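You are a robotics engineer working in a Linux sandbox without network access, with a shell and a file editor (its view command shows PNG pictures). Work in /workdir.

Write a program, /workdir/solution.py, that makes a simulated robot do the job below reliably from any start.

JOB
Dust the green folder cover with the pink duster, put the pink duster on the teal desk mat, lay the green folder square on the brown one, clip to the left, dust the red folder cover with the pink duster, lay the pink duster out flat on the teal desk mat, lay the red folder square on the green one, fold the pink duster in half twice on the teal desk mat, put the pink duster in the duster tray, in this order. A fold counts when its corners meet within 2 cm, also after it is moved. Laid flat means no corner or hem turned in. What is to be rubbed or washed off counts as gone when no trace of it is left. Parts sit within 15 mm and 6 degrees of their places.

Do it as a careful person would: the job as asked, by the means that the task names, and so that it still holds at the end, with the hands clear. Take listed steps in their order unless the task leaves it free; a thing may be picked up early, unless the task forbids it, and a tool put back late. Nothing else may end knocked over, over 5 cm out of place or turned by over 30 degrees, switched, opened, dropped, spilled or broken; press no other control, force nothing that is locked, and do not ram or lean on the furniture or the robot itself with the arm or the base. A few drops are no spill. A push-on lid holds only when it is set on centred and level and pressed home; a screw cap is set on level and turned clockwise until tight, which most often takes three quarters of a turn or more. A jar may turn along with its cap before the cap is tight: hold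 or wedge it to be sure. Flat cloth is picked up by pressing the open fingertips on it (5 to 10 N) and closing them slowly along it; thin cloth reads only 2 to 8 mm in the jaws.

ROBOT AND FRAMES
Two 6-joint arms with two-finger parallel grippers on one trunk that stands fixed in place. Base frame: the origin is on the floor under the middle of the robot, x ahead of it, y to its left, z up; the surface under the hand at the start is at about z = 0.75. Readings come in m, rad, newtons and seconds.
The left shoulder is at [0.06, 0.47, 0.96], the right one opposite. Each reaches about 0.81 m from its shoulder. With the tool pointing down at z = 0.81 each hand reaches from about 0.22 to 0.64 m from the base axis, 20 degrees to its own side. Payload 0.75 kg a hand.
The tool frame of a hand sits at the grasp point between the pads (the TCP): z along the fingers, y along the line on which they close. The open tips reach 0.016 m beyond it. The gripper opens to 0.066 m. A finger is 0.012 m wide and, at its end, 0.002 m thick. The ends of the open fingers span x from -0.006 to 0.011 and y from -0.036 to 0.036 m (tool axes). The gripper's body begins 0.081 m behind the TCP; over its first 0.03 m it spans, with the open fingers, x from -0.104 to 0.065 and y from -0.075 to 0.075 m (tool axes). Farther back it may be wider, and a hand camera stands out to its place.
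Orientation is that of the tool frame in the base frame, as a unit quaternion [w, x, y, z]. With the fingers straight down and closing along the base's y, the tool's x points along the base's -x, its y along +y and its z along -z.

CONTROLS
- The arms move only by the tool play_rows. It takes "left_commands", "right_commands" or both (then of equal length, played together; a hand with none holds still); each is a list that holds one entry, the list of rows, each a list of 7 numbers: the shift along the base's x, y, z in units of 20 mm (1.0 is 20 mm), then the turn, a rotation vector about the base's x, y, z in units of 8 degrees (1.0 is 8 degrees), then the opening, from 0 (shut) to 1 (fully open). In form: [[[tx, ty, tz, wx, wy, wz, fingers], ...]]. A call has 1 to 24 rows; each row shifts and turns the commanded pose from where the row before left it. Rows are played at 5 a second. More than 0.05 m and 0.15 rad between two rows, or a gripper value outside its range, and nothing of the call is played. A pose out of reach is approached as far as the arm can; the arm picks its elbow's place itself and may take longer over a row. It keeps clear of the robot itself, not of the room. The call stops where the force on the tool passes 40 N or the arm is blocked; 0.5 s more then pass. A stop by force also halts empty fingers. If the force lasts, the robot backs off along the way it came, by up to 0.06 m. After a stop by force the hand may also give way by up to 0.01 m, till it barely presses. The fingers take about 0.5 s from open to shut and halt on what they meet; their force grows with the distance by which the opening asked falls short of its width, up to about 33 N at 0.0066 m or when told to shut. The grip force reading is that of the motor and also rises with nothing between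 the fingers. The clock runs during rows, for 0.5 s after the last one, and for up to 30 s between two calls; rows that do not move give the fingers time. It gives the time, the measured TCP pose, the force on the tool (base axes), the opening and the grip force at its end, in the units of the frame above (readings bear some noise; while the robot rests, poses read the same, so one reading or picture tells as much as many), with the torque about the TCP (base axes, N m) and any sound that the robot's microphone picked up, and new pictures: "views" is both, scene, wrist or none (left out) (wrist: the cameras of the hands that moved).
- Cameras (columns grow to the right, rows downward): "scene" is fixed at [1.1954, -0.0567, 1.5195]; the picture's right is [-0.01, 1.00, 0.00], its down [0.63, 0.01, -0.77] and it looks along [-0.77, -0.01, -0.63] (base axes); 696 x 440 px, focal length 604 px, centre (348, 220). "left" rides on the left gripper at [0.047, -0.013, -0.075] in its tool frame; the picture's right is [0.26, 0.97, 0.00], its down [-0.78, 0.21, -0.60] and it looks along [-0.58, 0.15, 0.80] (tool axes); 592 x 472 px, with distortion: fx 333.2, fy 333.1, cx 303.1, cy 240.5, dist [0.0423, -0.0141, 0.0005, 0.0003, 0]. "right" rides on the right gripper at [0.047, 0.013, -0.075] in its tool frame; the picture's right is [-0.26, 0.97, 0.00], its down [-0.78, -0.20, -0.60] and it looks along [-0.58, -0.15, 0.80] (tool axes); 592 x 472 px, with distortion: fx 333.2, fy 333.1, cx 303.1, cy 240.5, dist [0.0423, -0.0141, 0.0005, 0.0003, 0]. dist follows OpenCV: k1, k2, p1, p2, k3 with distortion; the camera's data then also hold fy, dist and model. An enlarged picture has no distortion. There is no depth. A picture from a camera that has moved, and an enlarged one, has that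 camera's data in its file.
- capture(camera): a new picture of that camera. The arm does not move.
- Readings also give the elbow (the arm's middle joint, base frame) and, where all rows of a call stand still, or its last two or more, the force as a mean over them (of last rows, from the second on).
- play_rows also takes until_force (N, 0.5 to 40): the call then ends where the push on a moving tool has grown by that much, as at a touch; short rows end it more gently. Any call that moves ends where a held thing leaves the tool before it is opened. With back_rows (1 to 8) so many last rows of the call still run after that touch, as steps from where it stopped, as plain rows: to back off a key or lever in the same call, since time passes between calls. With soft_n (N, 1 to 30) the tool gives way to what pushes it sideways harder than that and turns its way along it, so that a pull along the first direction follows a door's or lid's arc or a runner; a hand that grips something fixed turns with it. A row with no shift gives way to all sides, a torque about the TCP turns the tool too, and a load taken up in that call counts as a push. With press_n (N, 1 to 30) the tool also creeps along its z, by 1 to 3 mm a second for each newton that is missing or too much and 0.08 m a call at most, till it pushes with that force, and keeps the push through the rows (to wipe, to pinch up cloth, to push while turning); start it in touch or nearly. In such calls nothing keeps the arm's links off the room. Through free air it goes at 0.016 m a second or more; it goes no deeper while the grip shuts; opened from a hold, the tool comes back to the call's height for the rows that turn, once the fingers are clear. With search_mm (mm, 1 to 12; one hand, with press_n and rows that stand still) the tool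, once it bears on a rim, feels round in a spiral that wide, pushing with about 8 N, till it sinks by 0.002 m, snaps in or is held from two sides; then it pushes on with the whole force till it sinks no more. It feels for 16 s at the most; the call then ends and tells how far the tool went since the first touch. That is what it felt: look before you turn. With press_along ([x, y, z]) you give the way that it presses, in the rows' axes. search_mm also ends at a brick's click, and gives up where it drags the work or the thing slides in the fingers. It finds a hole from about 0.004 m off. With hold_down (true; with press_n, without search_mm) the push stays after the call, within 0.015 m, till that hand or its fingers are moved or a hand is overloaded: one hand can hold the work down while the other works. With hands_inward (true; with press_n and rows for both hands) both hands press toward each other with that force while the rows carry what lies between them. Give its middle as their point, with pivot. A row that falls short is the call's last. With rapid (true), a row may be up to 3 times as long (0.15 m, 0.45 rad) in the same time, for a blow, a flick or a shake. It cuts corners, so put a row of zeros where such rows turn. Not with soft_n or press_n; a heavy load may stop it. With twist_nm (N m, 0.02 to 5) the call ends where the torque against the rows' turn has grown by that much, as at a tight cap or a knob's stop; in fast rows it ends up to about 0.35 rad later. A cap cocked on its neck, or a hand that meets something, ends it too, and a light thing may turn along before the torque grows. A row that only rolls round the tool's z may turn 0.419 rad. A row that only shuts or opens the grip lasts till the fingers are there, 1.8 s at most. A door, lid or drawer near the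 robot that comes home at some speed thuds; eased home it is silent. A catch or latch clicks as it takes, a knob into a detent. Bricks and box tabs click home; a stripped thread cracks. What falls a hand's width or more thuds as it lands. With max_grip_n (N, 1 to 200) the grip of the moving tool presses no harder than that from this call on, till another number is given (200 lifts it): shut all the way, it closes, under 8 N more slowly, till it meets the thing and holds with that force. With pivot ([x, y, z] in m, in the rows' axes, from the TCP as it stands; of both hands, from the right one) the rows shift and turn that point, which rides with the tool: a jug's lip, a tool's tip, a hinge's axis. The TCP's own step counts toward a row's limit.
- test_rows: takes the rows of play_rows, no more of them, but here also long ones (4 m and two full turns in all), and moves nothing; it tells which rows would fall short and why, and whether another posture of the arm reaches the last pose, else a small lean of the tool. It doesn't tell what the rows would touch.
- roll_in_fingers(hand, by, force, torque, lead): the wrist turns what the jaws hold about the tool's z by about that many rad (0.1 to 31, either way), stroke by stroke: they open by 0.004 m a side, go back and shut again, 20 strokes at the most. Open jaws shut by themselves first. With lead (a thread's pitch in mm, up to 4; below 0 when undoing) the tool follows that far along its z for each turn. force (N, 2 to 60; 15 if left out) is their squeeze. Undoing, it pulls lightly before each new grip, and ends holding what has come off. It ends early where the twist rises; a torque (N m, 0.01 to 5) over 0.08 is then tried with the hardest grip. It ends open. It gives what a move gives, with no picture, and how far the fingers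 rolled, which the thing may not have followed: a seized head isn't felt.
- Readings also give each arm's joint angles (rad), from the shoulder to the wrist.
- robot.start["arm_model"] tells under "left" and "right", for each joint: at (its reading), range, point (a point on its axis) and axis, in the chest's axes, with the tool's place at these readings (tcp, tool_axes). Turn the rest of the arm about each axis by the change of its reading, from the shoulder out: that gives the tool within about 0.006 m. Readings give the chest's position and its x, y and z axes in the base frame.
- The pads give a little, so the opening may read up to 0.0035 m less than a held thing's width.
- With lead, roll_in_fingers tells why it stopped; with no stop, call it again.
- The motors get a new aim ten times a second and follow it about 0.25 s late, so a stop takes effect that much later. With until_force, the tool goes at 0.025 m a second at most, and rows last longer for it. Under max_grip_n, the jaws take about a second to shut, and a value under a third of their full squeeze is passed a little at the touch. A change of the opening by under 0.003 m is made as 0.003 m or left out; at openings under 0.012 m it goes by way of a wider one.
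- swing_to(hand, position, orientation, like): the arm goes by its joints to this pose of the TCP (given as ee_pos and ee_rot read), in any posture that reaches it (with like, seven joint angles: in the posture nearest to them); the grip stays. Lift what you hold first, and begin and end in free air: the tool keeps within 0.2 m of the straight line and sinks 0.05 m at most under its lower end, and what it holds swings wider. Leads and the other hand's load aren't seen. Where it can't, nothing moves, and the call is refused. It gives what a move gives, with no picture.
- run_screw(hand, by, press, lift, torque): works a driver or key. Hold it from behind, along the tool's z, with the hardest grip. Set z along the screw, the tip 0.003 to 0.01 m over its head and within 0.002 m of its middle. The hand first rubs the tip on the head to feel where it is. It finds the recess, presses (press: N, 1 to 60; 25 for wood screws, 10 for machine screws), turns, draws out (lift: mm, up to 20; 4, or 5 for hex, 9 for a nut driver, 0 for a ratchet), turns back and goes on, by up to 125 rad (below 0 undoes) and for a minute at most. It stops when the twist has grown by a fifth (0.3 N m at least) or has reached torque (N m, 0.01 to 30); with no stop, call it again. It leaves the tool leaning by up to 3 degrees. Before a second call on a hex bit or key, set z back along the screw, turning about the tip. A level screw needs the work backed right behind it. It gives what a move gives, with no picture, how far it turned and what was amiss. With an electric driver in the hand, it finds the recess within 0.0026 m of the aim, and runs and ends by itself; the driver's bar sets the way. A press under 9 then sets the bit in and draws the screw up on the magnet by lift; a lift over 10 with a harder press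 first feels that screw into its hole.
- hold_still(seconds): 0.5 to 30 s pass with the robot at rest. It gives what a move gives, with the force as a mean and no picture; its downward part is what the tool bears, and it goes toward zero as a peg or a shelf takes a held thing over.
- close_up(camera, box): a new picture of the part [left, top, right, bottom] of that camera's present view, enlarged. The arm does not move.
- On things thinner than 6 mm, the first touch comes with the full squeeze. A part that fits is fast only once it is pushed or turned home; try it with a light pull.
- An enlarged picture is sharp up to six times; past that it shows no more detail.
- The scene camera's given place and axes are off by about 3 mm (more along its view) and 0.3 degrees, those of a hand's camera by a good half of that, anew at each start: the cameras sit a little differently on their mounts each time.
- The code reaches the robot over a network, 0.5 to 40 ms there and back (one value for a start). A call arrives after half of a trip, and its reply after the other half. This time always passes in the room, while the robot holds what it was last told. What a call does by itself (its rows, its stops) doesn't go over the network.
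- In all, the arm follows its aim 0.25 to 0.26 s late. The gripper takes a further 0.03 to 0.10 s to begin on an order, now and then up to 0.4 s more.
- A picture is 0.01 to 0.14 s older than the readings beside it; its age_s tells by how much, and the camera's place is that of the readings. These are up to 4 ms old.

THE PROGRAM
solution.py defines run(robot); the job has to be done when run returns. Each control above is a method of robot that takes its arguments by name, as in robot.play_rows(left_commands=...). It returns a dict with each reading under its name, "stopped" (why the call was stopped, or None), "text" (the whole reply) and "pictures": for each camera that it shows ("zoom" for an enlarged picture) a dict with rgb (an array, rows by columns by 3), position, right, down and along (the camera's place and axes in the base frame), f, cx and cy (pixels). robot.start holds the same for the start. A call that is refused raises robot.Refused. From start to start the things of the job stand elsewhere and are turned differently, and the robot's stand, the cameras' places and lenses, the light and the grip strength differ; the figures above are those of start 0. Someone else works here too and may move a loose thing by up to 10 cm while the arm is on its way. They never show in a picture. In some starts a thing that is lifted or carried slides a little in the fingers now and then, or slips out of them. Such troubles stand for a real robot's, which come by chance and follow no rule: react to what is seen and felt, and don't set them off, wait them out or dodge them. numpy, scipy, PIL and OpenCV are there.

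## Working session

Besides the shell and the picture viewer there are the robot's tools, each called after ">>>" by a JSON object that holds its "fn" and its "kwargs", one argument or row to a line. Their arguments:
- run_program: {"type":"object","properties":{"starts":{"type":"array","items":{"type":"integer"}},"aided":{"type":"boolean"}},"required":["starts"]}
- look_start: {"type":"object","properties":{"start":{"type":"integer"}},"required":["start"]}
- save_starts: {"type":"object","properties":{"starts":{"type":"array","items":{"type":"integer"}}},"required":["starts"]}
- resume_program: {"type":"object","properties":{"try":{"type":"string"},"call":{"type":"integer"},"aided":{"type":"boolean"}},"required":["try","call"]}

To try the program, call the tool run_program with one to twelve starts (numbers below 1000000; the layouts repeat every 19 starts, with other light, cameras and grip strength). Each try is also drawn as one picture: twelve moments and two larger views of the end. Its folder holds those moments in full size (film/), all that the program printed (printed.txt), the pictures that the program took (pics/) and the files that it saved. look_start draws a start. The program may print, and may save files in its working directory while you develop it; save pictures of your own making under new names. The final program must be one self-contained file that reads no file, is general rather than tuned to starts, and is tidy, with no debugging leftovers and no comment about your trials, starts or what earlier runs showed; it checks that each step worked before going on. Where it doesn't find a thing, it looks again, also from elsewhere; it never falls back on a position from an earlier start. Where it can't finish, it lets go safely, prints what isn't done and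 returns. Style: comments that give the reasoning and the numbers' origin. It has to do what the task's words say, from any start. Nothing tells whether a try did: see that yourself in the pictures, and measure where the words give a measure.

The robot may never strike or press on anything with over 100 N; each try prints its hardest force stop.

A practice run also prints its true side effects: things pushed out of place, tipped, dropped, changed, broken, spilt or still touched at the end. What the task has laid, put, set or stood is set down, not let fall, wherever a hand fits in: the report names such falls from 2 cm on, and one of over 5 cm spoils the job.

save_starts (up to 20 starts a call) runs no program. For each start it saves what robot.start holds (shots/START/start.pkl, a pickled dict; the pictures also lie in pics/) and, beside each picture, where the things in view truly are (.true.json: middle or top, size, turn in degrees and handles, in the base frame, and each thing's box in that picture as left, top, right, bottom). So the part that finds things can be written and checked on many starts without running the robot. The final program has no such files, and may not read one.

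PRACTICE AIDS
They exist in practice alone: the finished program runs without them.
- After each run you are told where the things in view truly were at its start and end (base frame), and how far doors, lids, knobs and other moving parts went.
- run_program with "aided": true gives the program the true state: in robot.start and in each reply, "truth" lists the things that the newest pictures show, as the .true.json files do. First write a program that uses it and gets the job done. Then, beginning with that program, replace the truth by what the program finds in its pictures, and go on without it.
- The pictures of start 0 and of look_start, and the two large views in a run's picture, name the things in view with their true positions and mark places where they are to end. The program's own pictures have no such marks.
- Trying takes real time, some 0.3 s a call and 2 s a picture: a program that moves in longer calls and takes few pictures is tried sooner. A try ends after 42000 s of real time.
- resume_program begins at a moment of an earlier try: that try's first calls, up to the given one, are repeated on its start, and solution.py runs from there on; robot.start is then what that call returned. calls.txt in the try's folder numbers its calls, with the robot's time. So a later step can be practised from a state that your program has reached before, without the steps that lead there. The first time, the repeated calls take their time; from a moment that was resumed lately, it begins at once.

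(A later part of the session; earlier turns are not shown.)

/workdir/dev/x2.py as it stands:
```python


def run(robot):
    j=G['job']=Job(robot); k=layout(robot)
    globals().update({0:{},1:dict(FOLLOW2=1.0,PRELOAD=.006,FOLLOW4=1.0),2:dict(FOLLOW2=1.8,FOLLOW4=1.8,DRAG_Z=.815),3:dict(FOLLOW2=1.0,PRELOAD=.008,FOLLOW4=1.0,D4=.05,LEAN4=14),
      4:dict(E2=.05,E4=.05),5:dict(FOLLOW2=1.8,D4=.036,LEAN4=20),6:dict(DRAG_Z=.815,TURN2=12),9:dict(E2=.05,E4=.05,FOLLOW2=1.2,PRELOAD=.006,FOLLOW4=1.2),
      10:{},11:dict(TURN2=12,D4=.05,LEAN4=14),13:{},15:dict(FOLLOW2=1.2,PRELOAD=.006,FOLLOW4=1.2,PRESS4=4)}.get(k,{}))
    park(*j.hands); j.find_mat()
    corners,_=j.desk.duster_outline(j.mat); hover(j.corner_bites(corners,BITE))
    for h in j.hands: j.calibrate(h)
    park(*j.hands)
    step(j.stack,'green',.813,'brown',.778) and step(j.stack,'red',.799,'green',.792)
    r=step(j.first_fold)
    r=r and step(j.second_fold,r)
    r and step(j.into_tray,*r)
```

View /workdir/tmp/a.png

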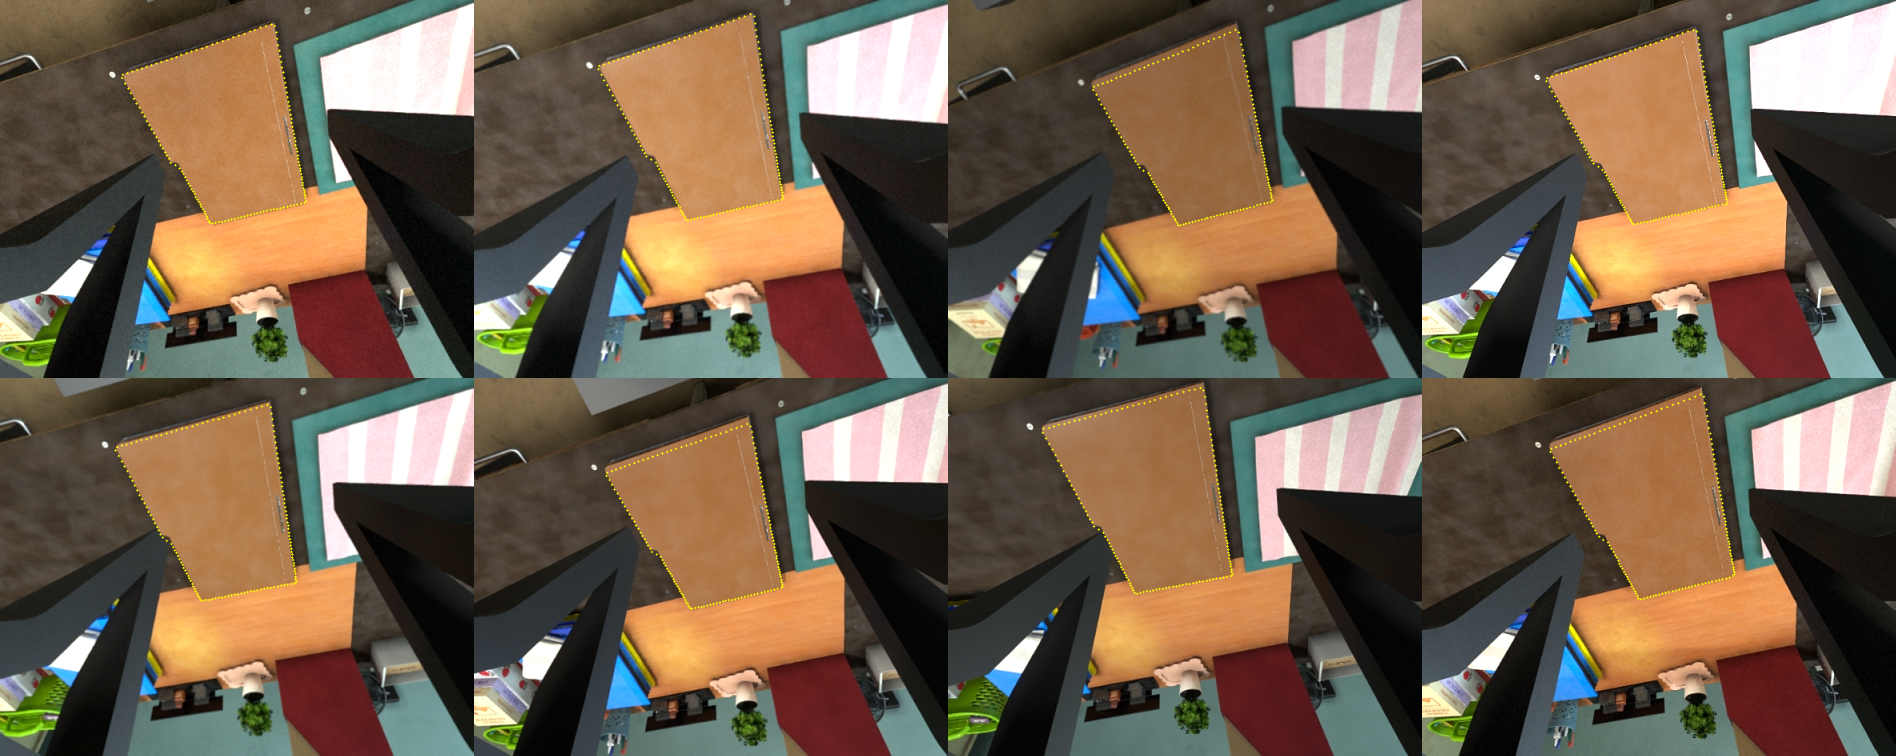

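```bash
cd /workdir; ls dev runs; wc -l dev/m_*.py dev/x2.py; cat dev/build2.sh; cat dev/m_kin.py dev/m_move.py
```

```text
dev:
base0.py
build.sh
build2.sh
cal1.py
cov.py
dustmap.py
fake.py
fitk.py
kin.py
lib.py
m_dbg.py
m_job.py
m_kin.py
m_move.py
m_see.py
rel.py
rel2.py
sheet.py
t1.py
t2.py
t3.py
t4.py
t5.py
t6.py
t7.py
t8.py
t9.py
t_base.py
tv1.py
x1.py
x2.py

runs:
002_start0
003_start0
004_start0
005_start0
005_start2
005_start3
005_start7
006_start0
006_start15
006_start16
006_start2
006_start3
006_start7
006_start8
007_start0
007_start1
007_start10
007_start13
007_start15
007_start2
007_start3
007_start4
007_start5
007_start6
007_start7
007_start8
008_start0
008_start10
008_start13
008_start2
008_start4
008_start6
009_start0
009_start1
009_start16
009_start2
009_start7
009_start8
010_start0
010_start1
010_start16
010_start2
010_start3
010_start5
010_start6
010_start7
010_start8
010_start9
011_start0
011_start1
011_start10
011_start13
011_start16
011_start2
011_start5
011_start9
012_start0
012_start1
012_start10
012_start11
012_start13
012_start2
012_start3
012_start6
012_start8
012_start9
015_start1017
015_start1140
015_start1141
015_start1142
015_start1143
015_start1144
015_start1145
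015_start1146
015_start1149
015_start1151
015_start1153
015_start1155
   65 dev/m_dbg.py
  531 dev/m_job.py
   76 dev/m_kin.py
  174 dev/m_move.py
  296 dev/m_see.py
   15 dev/x2.py
 1157 total
#!/bin/sh
cd /workdir; cat dev/m_kin.py dev/m_move.py dev/m_see.py dev/m_dbg.py dev/m_job.py dev/$1.py > solution.py; python -m py_compile solution.py
import copy
import re

import numpy as np
import cv2
from scipy import ndimage, optimize
from scipy.spatial.transform import Rotation

LEFT, RIGHT = "left", "right"
X, Y, Z = np.eye(3)
TIP = 0.016             # the fingertips lie this far beyond the TCP
JAW = 0.066             # full opening

# Link lengths and joint ranges as given in robot.start["arm_model"].
SHOULDER = {LEFT: np.array([0.06, 0.47, 0.96]), RIGHT: np.array([0.06, -0.47, 0.96])}
UPPER_ARM, FOREARM, HAND = 0.3059, 0.3000, 0.1997
UPPER_ARM_AT_ZERO = 1.3747          # elevation of the upper arm when its joint reads zero
JOINT_LOW = np.array([-3.05, -1.81, 0.035, -3.05, -1.83, -3.05])
JOINT_HIGH = np.array([3.05, 1.22, 3.10, 3.05, 2.19, 3.05])
LINK_TO_TOOL = np.array([[0.0, 0, 1], [0, 1, 0], [-1, 0, 0]])
WRIST_REACH = 0.590                 # short of the stretched arm (0.606), where it cannot be steered
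DOWN = np.diag([-1.0, 1.0, -1.0])   # fingers down, closing along y


def vec(*values):
    return np.array(values, float)


def unit(v):
    return np.asarray(v, float) / np.linalg.norm(v)


def turn(axis, angle):
    return Rotation.from_rotvec(np.asarray(axis, float) * angle).as_matrix()


def turn_between(a, b):
    """Rotation vector, in base axes, that takes orientation a to b."""
    return Rotation.from_matrix(b @ a.T).as_rotvec()


def spare_reach(to_wrist):
    """How much farther from the shoulder the wrist could go before the arm is stretched or the
    upper arm comes down to its stop; near there it sinks by 1 rad for each 0.14 m."""
    distance = np.linalg.norm(to_wrist, axis=-1)
    elevation = np.arcsin(to_wrist[..., 2] / distance) + np.arccos(np.minimum(distance / (UPPER_ARM + FOREARM), 1))
    return np.minimum(WRIST_REACH - distance, 0.14 * (elevation - 0.20))


def forward(side, q):
    """TCP, tool axes and Jacobian for joint angles in the right arm's sense."""
    yaw = turn(Z, q[0])
    upper = yaw @ turn(Y, q[1] - UPPER_ARM_AT_ZERO)
    fore = yaw @ turn(Y, q[1] + q[2] - np.pi / 2)
    link = fore @ turn(X, q[3]) @ turn(Y, q[4])
    shoulder = SHOULDER[side]
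    elbow = shoulder + UPPER_ARM * upper[:, 0]
    wrist = elbow + FOREARM * fore[:, 0]
    tcp = wrist + HAND * link[:, 0]
    axes = [Z, yaw[:, 1], yaw[:, 1], fore[:, 0], link[:, 1], link[:, 0]]
    points = [shoulder, shoulder, elbow, wrist, wrist, wrist]
    jacobian = np.array([np.r_[np.cross(a, tcp - p), a] for a, p in zip(axes, points)]).T
    return tcp, link @ turn(X, q[5]) @ LINK_TO_TOOL, jacobian


def inverse(side, tcp, rot):
    """Joint angles with the elbow up and the wrist bent downward."""
    to_wrist = tcp - HAND * rot[:, 2] - SHOULDER[side]
    length = min(np.linalg.norm(to_wrist), UPPER_ARM + FOREARM - 1e-6)
    slope = np.arctan2(to_wrist[2], np.hypot(*to_wrist[:2]))
    upper = slope + np.arccos((UPPER_ARM**2 + length**2 - FOREARM**2) / (2 * UPPER_ARM * length))
    fore = slope - np.arccos((FOREARM**2 + length**2 - UPPER_ARM**2) / (2 * FOREARM * length))
    yaw = np.arctan2(to_wrist[1], to_wrist[0])
    wrist = (turn(Z, yaw) @ turn(Y, -fore)).T @ rot @ LINK_TO_TOOL.T
    pitch = UPPER_ARM_AT_ZERO - upper
    return np.r_[yaw, pitch, np.pi / 2 - pitch - fore, Rotation.from_matrix(wrist).as_euler("XYX")]


# ----------------------------------------------------------------------------- moving

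ROW_SHIFT, ROW_TURN = 0.020, np.radians(8)      # units of a row
MAX_SHIFT, MAX_TURN = 0.045, 0.14               # per row, just under the robot's limits
ROWS_PER_CALL = 24
EMPTY = 0.0007                                  # shut jaws read up to 0.3 mm when empty, 1.2 mm or more on cloth


class Failed(Exception):
    """A step did not come out as it should."""


class Slipped(Failed):
    pass


class Blocked(Failed):
    pass


def pointing(yaw=0.0, lean=0.0, toward=0.0):
    """Fingers down, closing along y turned by yaw, the tips leaning toward an azimuth (degrees)."""
    azimuth = np.radians(toward)
    axis = vec(np.sin(azimuth), -np.cos(azimuth), 0)
    return turn(axis, np.radians(lean)) @ turn(Z, np.radians(yaw)) @ DOWN


class Path:
    """Poses of the point between the fingertips, one for each row."""

    def __init__(self, hand):
        self.hand, self.side = hand, hand.side
        self.tip, self.rot, self.grip = hand.aim, hand.aim_rot, hand.grip
        self.poses = []

    def to(self, tip=None, rot=None, grip=None, step=MAX_SHIFT, rows=1):
        tip = self.tip if tip is None else np.array(tip, float)
        rot = self.hand.within_reach(tip, self.rot if rot is None else rot)
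        grip = self.grip if grip is None else grip
        shift, rotation = tip - self.tip, turn_between(self.rot, rot)
        rows = int(np.ceil(max(rows, np.linalg.norm(shift) / step, np.linalg.norm(rotation) / 0.11) - 1e-6))
        for share in np.arange(1, rows + 1) / rows:
            place = self.tip + share * shift
            self.poses.append((place, self.hand.within_reach(place, turn(rotation, share) @ self.rot),
                               self.grip + share * (grip - self.grip)))
        self.tip, self.rot, self.grip = tip, rot, grip
        return self

    def by(self, shift, **how):
        return self.to(self.tip + shift, **how)


class Hand:
    """One arm: where it is, and its aim, which the soft joints follow only roughly.
    Both are true poses, that is the readings corrected by the hand's tilt and shift."""

    def __init__(self, robot, side):
        self.robot, self.side = robot, side
        self.tilt, self.shift, self.gain = np.eye(3), np.zeros(3), 1.0
        self.calibrated = self.holding = False
        outward = 1 if side == LEFT else -1
        self.park, self.park_rot = vec(0.16, 0.22 * outward, 1.02), pointing(-70 * outward)
        self.read(robot.start)
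        self.aim, self.aim_rot, self.grip = self.tip, self.rot, min(self.width, JAW)

    def read(self, reply):
        w, x, y, z = reply[self.side + "_ee_rot"]
        self.rot = self.tilt @ Rotation.from_quat([x, y, z, w]).as_matrix()
        self.tip = reply[self.side + "_ee_pos"] + self.shift + TIP * self.rot[:, 2]
        self.picture = reply.get("pictures", {}).get(self.side)
        self.force = np.array(reply.get(self.side + "_mean force") or reply[self.side + "_force"])
        self.width = reply[self.side + "_gripper_width"]

    @property
    def tcp(self):
        return self.tip - TIP * self.rot[:, 2]

    def view(self):
        """What the hand's camera sees now."""
        if self.picture is None:
            self.picture = self.robot.capture(camera=self.side)["pictures"][self.side]
        return View(self.picture, self.gain, self.side).corrected(self.tilt, self.tcp - self.shift, self.shift)

    def correct(self, rotation, shift):
        """Take note that the hand truly stands turned about its TCP and shifted by this much more."""
        self.tip = self.tip + shift + TIP * (rotation @ self.rot - self.rot)[:, 2]
        self.aim = self.aim + shift + TIP * (rotation @ self.aim_rot - self.aim_rot)[:, 2]
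        self.rot, self.aim_rot = rotation @ self.rot, rotation @ self.aim_rot
        self.tilt, self.shift = rotation @ self.tilt, self.shift + shift

    def within_reach(self, tip, rot, axis=None, margin=0.0):
        """The orientation, leant outward (about axis, if given) no more than reaching the tip needs."""
        to_tip = tip - self.shift - SHOULDER[self.side]
        best = np.cross(rot[:, 2], to_tip)
        axis = unit(best) if axis is None else unit(axis) * np.sign(axis @ best)
        leant = Rotation.from_rotvec(np.outer(np.radians(np.arange(0, 75, 0.5)), axis)).as_matrix() @ rot
        spare = spare_reach(to_tip - TIP * leant[:, :, 2] - HAND * leant[:, :, 2] @ self.tilt)
        good = np.flatnonzero(spare >= margin)
        return leant[good[0] if len(good) else spare.argmax()]

    def path(self):
        return Path(self)

    def rows(self, poses):
        rows, tcp, rot = [], self.aim - TIP * self.aim_rot[:, 2], self.aim_rot
        for tip, next_rot, grip in poses:
            shift, rotation = tip - TIP * next_rot[:, 2] - tcp, turn_between(rot, next_rot)
            shift *= min(1, 0.0499 / max(np.linalg.norm(shift), 1e-9))
            rotation *= min(1, 0.149 / max(np.linalg.norm(rotation), 1e-9))
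            rows.append([*(shift / ROW_SHIFT).tolist(), *(rotation @ self.tilt / ROW_TURN).tolist(), float(np.clip(grip / JAW, 0, 1))])
            tcp, rot = tcp + shift, turn(rotation, 1) @ rot
        return rows, tcp + TIP * rot[:, 2], rot

    def to(self, tip=None, rot=None, grip=None, step=MAX_SHIFT, rows=1, **options):
        return play(self.path().to(tip, rot, grip, step, rows), **options)

    def by(self, shift, **how):
        return self.to(self.aim + shift, **how)


def play(*paths, **options):
    """Follow the paths of one or both hands together. Goes on past a row that falls short of reach and
    past a shift of the load in the jaws; raises Slipped at a lost load and Blocked at any other stop."""
    length = max(len(path.poses) for path in paths)
    for path in paths:
        path.poses += [(path.tip, path.rot, path.grip)] * (length - len(path.poses))
    done = 0
    while done < length:
        plans = [path.hand.rows(path.poses[done:done + ROWS_PER_CALL]) for path in paths]
        commands = {path.side + "_commands": [plan[0]] for path, plan in zip(paths, plans)}
        # Pictures are wanted only at the end.
        wanted = {name: value for name, value in options.items() if name != "views" or done + ROWS_PER_CALL >= length}
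        reply = paths[0].hand.robot.play_rows(**commands, **wanted)
        stop = reply["stopped"]
        last = re.search(r"row (\d+)", stop or reply["text"]) if stop or "out of reach" in reply["text"] else None
        played = max(1, int(last[1])) if last else len(plans[0][0])
        for path, (rows, end, end_rot) in zip(paths, plans):
            hand = path.hand
            hand.read(reply)
            hand.grip = rows[min(played, len(rows)) - 1][6] * JAW
            hand.aim, hand.aim_rot = (hand.tip, hand.rot) if stop or last else (end, end_rot)
            trace(hand, reply, options) #D
        done += played
        if any(path.hand.holding and path.hand.width < EMPTY for path in paths):
            raise Slipped("what was held slipped out of the fingers")
        if stop and "left the tool" not in stop:
            raise Blocked(stop)


def in_step(*moves, step=MAX_SHIFT, rows=1):
    """Extend several paths, each given as (path, tip, rot), so that they arrive together."""
    for path, tip, rot in moves:
        rot = path.hand.within_reach(tip, path.rot if rot is None else rot)
        rows = max(rows, np.linalg.norm(tip - path.tip) / step, np.linalg.norm(turn_between(path.rot, rot)) / 0.11)
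    for path, tip, rot in moves:
        path.to(tip, rot, rows=rows)


def steer(*goals, step=0.012, **options):
    """Move hands to goals, each (hand, tip, rot), aiming beyond them by as much as they now lag."""
    moves = [(hand.path(), tip + np.clip(hand.aim - hand.tip, -0.025, 0.025), hand.aim_rot @ hand.rot.T @ rot)
             for hand, tip, rot in goals]
    in_step(*moves, step=step)
    play(*[path for path, _, _ in moves], **options)


def travel(ends, offsets, step=0.025, **options):
    """Move hands together along the same offsets from their ends, each (hand, tip, rot)."""
    paths = [hand.path() for hand, _, _ in ends]
    for offset in offsets:
        in_step(*[(path, tip + offset, rot) for path, (_, tip, rot) in zip(paths, ends)], step=step)
    play(*paths, **options)
```

```bash
cd /workdir; cat dev/m_see.py
```

```text
# ----------------------------------------------------------------------------- seeing

# Sizes (length along x, width along y) and heights of the things of the job, in m.
TABLE_TOP, MAT_TOP, CLOTH_TOP = 0.750, 0.754, 0.759
MAT_SIZE, FOLDER_SIZE, TRAY_SIZE = (0.33, 0.37), (0.365, 0.233), (0.29, 0.225)
FOLDER_THICKNESS, TAB, TRAY_TOP = 0.014, 0.011, 0.785
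MAT_COLOUR = vec(69, 117, 111)          # in neutral light
DESK = (0.12, 0.90, -0.90, 0.55)        # the part of the desk that is searched: x and y ranges


class Pose:
    """Where a flat thing lies: its middle, at the height of its top, and its turn about z."""

    def __init__(self, x, y, z, yaw):
        self.middle, self.yaw = vec(x, y, z), yaw
        self.axes = turn(Z, yaw)
        self.ahead, self.left = self.axes[:, 0], self.axes[:, 1]

    def at(self, ahead, left, up=0.0):
        return self.middle + self.axes @ vec(ahead, left, up)

    def local(self, point):
        return (point - self.middle) @ self.axes

    def moved(self, x, y, yaw=0.0, z=0.0):
        return Pose(*(self.middle + vec(x, y, z)), self.yaw + yaw)


class View:
    """A picture with its camera; tells where points of the base frame lie in it."""

    def __init__(self, picture, gain=1.0, hand=None):
        self.hand = hand
        self.rgb = np.float32(picture["rgb"] * np.asarray(gain))
        self.position = np.array(picture["position"], float)
        self.axes = np.array([picture["right"], picture["down"], picture["along"]], float)
        self.focal = vec(picture["f"], picture.get("fy", picture["f"]))
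        self.centre = vec(picture["cx"], picture["cy"])
        self.dist = np.array(picture.get("dist", np.zeros(5)), float)

    def corrected(self, rotation=np.eye(3), about=np.zeros(3), shift=np.zeros(3)):
        """The same picture from a camera turned about a point and shifted."""
        view = copy.copy(self)
        view.position = about + rotation @ (self.position - about) + shift
        view.axes = self.axes @ rotation.T
        return view

    def pixels(self, points):
        local = (np.asarray(points) - self.position) @ self.axes.T
        flat = local[..., :2] / np.maximum(local[..., 2:], 1e-3)
        square = np.minimum((flat**2).sum(-1, keepdims=True), 2.5)
        # The tangential terms shift a point by under half a pixel and are left out.
        return flat * (1 + self.dist[0] * square + self.dist[1] * square**2) * self.focal + self.centre - 0.5

    def sample(self, image, points):
        """Values of a picture-sized array at the points; NaN outside the picture."""
        uv = self.pixels(points)
        return ndimage.map_coordinates(image, [uv[..., 1], uv[..., 0]], order=1, cval=np.nan, output=np.float32)

    def box(self, points, margin=6):
        uv = self.pixels(points)
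        size = self.rgb.shape[1::-1]
        low = np.clip(uv.min(0) - margin, 0, np.subtract(size, 40))
        high = np.clip(uv.max(0) + margin, low + 40, size)
        return [int(v) for v in (*low, *high)]


def ramp(value, low, high):
    return np.clip((value - low) / (high - low), 0, 1)


def likeness(view, colour):
    """How much each pixel has the colour, 0 to 1. Ratios of channels stand up to exposure and shade;
    the limits lie midway between the ratios of the things that have to be told apart."""
    r, g, b = np.moveaxis(cv2.GaussianBlur(view.rgb, (0, 0), 0.8) + 8, -1, 0)
    green_red, green_blue = np.log(g / r), np.log(g / b)
    if colour == "teal":
        return ramp(green_red, 0.13, 0.36) * ramp(green_blue, 0.42, 0.28)
    if colour == "green":
        return ramp(green_red, 0.20, 0.45) * ramp(green_blue, 0.22, 0.34)
    if colour == "red":
        return ramp(-green_red, 0.55, 0.75) * ramp(green_blue, 0.45, 0.30) * ramp(r, 45, 70)
    if colour == "brown":
        return ramp(-green_red, 0.14, 0.24) * ramp(-green_red, 0.75, 0.60) * ramp(green_blue, 0.22, 0.34) * ramp(r, 70, 95)
    pale = ramp(np.minimum(r, b), 72, 108) * ramp(green_red, 0.30, 0.15) * ramp(green_blue, 0.34, 0.22)
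    return pale * ramp(-green_red, 0.05, 0.11) * ramp(green_blue, 0.10, 0.04) if colour == "pink" else pale


def colour_gain(view, mat):
    """Factors for red, green and blue that take out a camera's cast, from the rim of the mat."""
    rim = mat.middle + (MAT_OUTLINE[0] - 0.008 * MAT_OUTLINE[1]) @ mat.axes.T
    rim = rim[view.sample(likeness(view, "teal"), rim) > 0.8]
    if len(rim) < 10:
        return 1.0
    return MAT_COLOUR / [np.median(view.sample(view.rgb[..., channel], rim)) for channel in range(3)]


class Plan:
    """A level grid in the base frame, to look at a picture from above."""

    def __init__(self, pose, x0, x1, y0, y1, cell):
        self.cell = cell
        ahead, left = np.meshgrid(np.arange(x0, x1, cell), np.arange(y0, y1, cell), indexing="ij")
        self.local = np.stack([ahead, left, np.zeros_like(left)], -1)
        self.points = pose.middle + self.local @ pose.axes.T

    @classmethod
    def of_desk(cls, height, cell=0.004):
        return cls(Pose(0, 0, height, 0), *DESK, cell)


def largest_patch(mask):
    labels, count = ndimage.label(mask)
    return labels == 1 + np.bincount(labels.ravel())[1:].argmax() if count else mask


def outline(corners, spacing=0.008):
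    """Points along a counter-clockwise polygon, with their outward normals."""
    corners = np.array([(*corner, 0.0) for corner in corners])
    points, normals = [], []
    for a, b in zip(corners, np.roll(corners, -1, 0)):
        count = max(1, int(np.linalg.norm(b - a) / spacing))
        points += [a + (b - a) * (i + 0.5) / count for i in range(count)]
        normals += [np.cross(unit(b - a), Z)] * count
    return np.array(points), np.array(normals)


def rectangle(length, width):
    return [(length / 2, -width / 2), (length / 2, width / 2), (-length / 2, width / 2), (-length / 2, -width / 2)]


MAT_OUTLINE = outline(rectangle(*MAT_SIZE))
TRAY_OUTLINE = outline(rectangle(*TRAY_SIZE))
FOLDER_OUTLINE = outline(rectangle(*FOLDER_SIZE)[:3] + [
    (-FOLDER_SIZE[0] / 2, -FOLDER_SIZE[1] / 2 - TAB), (-0.008, -FOLDER_SIZE[1] / 2 - TAB), (0.002, -FOLDER_SIZE[1] / 2)])


def silhouette(view, pose, shape, thickness, stretch=(0, 0)):
    """A thing's outline in the base frame; on sides that face the camera it runs along the thing's foot."""
    points, normals = pose.middle + shape[0] * (1 + vec(*stretch, 0)) @ pose.axes.T, shape[1] @ pose.axes.T
    return points - thickness * Z * (((view.position - points) * normals).sum(1, keepdims=True) > 0), normals


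def edge_contrast(view, image, pose, shape, gap, thickness):
    """Mean of inside less outside along a thing's silhouette; it peaks at the thing's true pose."""
    points, normals = silhouette(view, pose, shape, thickness)
    offsets = gap * vec(0.2, 0.6, 1.0)[:, None, None] * normals
    values = view.sample(image, np.array([points - offsets, points + offsets]))
    return np.nan_to_num(values[0] - values[1]).mean()


def climb(score, start, steps, gaps):
    """Maximise score(parameters, gap) by pattern search; the steps shrink with the gap."""
    best = np.array(start, float)
    for gap in gaps:
        value = score(best, gap)
        for scale in (0.6, 0.3, 0.12):
            for _ in range(25):
                moves = np.diag(steps) * gap * scale
                trials = np.r_[best + moves, best - moves]
                values = np.array([score(trial, gap) for trial in trials])
                # Moving along all rising axes at once gets along ridges that no single axis follows.
                slope = values[:len(best)] - values[len(best):]
                joint = best + slope / (np.abs(slope).max() + 1e-12) @ moves
                trials, values = np.r_[trials, [joint]], np.r_[values, score(joint, gap)]
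                if values.max() <= value + 1e-6:
                    break
                best, value = trials[values.argmax()], values.max()
    return best, value


def fit_pose(view, image, guess, shape, thickness, gaps=(0.016, 0.008, 0.004)):
    def score(change, gap):
        return edge_contrast(view, image, guess.moved(*change), shape, gap, thickness)

    change, value = climb(score, np.zeros(3), (1, 1, 6), gaps)
    return guess.moved(*change), value


def search_pose(view, image, height, size, shape, thickness, turns=range(-45, 46, 3)):
    """Try the thing's outline all over the desk, then refine the best places."""
    plan = Plan.of_desk(height - thickness / 2)
    seen = view.sample(image, plan.points)
    known, seen = np.isfinite(seen).astype(np.float32), np.nan_to_num(seen)
    found = []
    for yaw in np.radians(turns):
        window = Plan(Pose(0, 0, 0, -yaw), -0.24, 0.2401, -0.24, 0.2401, plan.cell).points
        outside = np.maximum(np.abs(window[..., 0]) - size[0] / 2, np.abs(window[..., 1]) - size[1] / 2)
        kernel = np.where(np.abs(outside) < 0.018, -np.sign(outside), 0).astype(np.float32)
        match = cv2.filter2D(seen - 0.5 * known, -1, kernel, borderType=cv2.BORDER_CONSTANT)
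        found.append((match.max(), Pose(*plan.points.reshape(-1, 3)[match.argmax(), :2], height, yaw)))
    found.sort(key=lambda entry: -entry[0])
    return max((fit_pose(view, image, pose, shape, thickness) for _, pose in found[:3]), key=lambda entry: entry[1])


# The open fingers as the right hand's camera sees them (pixels); the left hand's are their mirror image.
FINGERS = ([(0, 285), (190, 192), (205, 225), (155, 472), (0, 472)], [(405, 128), (606, 135), (606, 472), (580, 472), (405, 170)])


def without_fingers(image, side):
    if side is None:
        return image
    mask = np.zeros(image.shape, np.uint8)
    for finger in map(np.array, FINGERS):
        cv2.fillPoly(mask, [(finger if side == RIGHT else (606, 0) + finger * (-1, 1)).astype(np.int32)], 1)
    return np.where(cv2.dilate(mask, np.ones((25, 25), np.uint8)), np.nan, image)


def find_edges(image, view, points, normals, reach):
    """For each outline point, the pixel along its normal where the image falls off most steeply."""
    uv = view.pixels(points)
    along = view.pixels(points + 0.001 * np.cross(Z, normals)) - uv
    across = along[:, ::-1] * (1, -1) / (np.linalg.norm(along, axis=1, keepdims=True) + 1e-12)
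    across *= np.sign((across * (view.pixels(points + 0.001 * normals) - uv)).sum(1, keepdims=True))
    steps = np.arange(-reach - 3, reach + 4.0)
    line = uv[:, None] + steps[None, :, None] * across[:, None]
    profile = ndimage.map_coordinates(image, [line[..., 1], line[..., 0]], order=1, cval=np.nan)
    fall = np.nan_to_num(sum(profile[:, i:i - 6] - profile[:, 6 - i:len(steps) - i] for i in range(3))) / 3
    steps = steps[3:-3]
    best = (fall - 0.002 * np.abs(steps)).argmax(1)
    found = (fall[np.arange(len(best)), best] > 0.45) & ((points - view.position) @ view.axes[2] > 0.03)
    weight = np.where(np.abs(steps - steps[best][:, None]) <= 2, np.maximum(fall - 0.3, 0), 0)
    offset = (weight * steps).sum(1) / (weight.sum(1) + 1e-9)
    return found, (uv + offset[:, None] * across)[found], across[found]


def fit_edges(model, image, doubt, reaches):
    """Parameters that bring an outline onto the edges in a picture, and which of its points then lie on one.
    model(parameters) gives the view, the points and their normals; doubt is how far each parameter may be
    from zero, and settles what the edges leave open. The edges are sought within ever fewer pixels."""
    change = np.zeros(len(doubt))
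    for reach in reaches:
        found, edges, across = find_edges(image, *model(change), reach)

        def misfit(change):
            view, points, _ = model(change)
            return np.r_[((view.pixels(points[found]) - edges) * across).sum(1) / 2, change / doubt]

        fit = optimize.least_squares(misfit, change, loss="soft_l1" if reach > 6 else "cauchy", x_scale=doubt)
        change = fit.x
    found[found] = np.abs(fit.fun[:-len(doubt)]) < 0.75
    return change, found


def fit_camera(view, image, mat, about, doubt):
    """Turn about a point and shift of a camera that make it see the mat where that is,
    and the number of outline points that agree."""
    def model(change):
        return view.corrected(turn(change[3:], 1), about, change[:3]), *silhouette(view, mat, MAT_OUTLINE, MAT_TOP - TABLE_TOP)

    change, found = fit_edges(model, image, np.repeat(doubt, 3), (45, 30, 16, 8, 5, 4))
    return turn(change[3:], 1), change[:3], found.sum()


def refine_pose(view, image, pose, shape, thickness, tilt_doubt):
    """The pose from the edges alone, and the share of the outline that is seen. The size may be off by
    the percent that the camera's place makes of it, and the camera may be tilted by about tilt_doubt."""
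    def model(change):
        tilted = view.corrected(turn(vec(*change[5:], 0), 1), view.position)
        return tilted, *silhouette(view, pose.moved(*change[:3]), shape, thickness, change[3:5])

    change, found = fit_edges(model, image, vec(0.03, 0.03, 0.1, 0.006, 0.006, tilt_doubt, tilt_doubt), (20, 12, 7, 4))
    return pose.moved(*change[:3]), found.mean()


def lit_face(view, image, pose, size):
    """The likeness of a thing without its shaded sides, which have two thirds of its top's brightness."""
    brightness = cv2.GaussianBlur(view.rgb, (0, 0), 0.8).max(-1)
    inside = Plan(pose, -0.4 * size[0], 0.4 * size[0], -0.4 * size[1], 0.4 * size[1], 0.01).points
    seen = view.sample(brightness, inside)[view.sample(image, inside) > 0.5]
    share = brightness / (np.median(seen) if len(seen) else 128)
    return image * ramp(share, 0.66, 0.86) * ramp(share, 1.45, 1.25)


def find_hem(view, image, point, outward, reach, thickness):
    """How far outward of the point the cloth ends, along 16 mm of its edge, and how clearly (0 to 1).
    The point is at the height of the cloth's top; an edge that faces the camera shows its foot."""
    point = point - thickness * Z * ((view.position - point) @ outward > 0)
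    steps = np.arange(-reach - 0.004, reach + 0.004, 0.0005)
    grid = point + steps[:, None, None] * outward + np.linspace(-0.008, 0.008, 9)[:, None] * np.cross(Z, outward)
    fall = np.nan_to_num(np.correlate(view.sample(image, grid).mean(1), np.repeat([1, -1], 8) / 8))
    best = fall.argmax()
    return steps[best + 8] - 0.00025, fall[best]


def find_corner(view, image, guess, first, second, thickness=0.006, reach=0.03):
    """The corner of the cloth whose edges face those two ways, or None if it is not near the guess."""
    corner, clarity = guess, []
    for outward, other, inset, within in ((first, second, reach + 0.005, reach), (second, first, 0.014, reach),
                                          (first, second, 0.014, 0.010), (second, first, 0.012, 0.006)):
        offset, fall = find_hem(view, image, corner - inset * other, outward, within, thickness)
        corner = corner + offset * outward
        clarity.append(fall)
    return corner if min(clarity[2:]) > 0.35 else None
```

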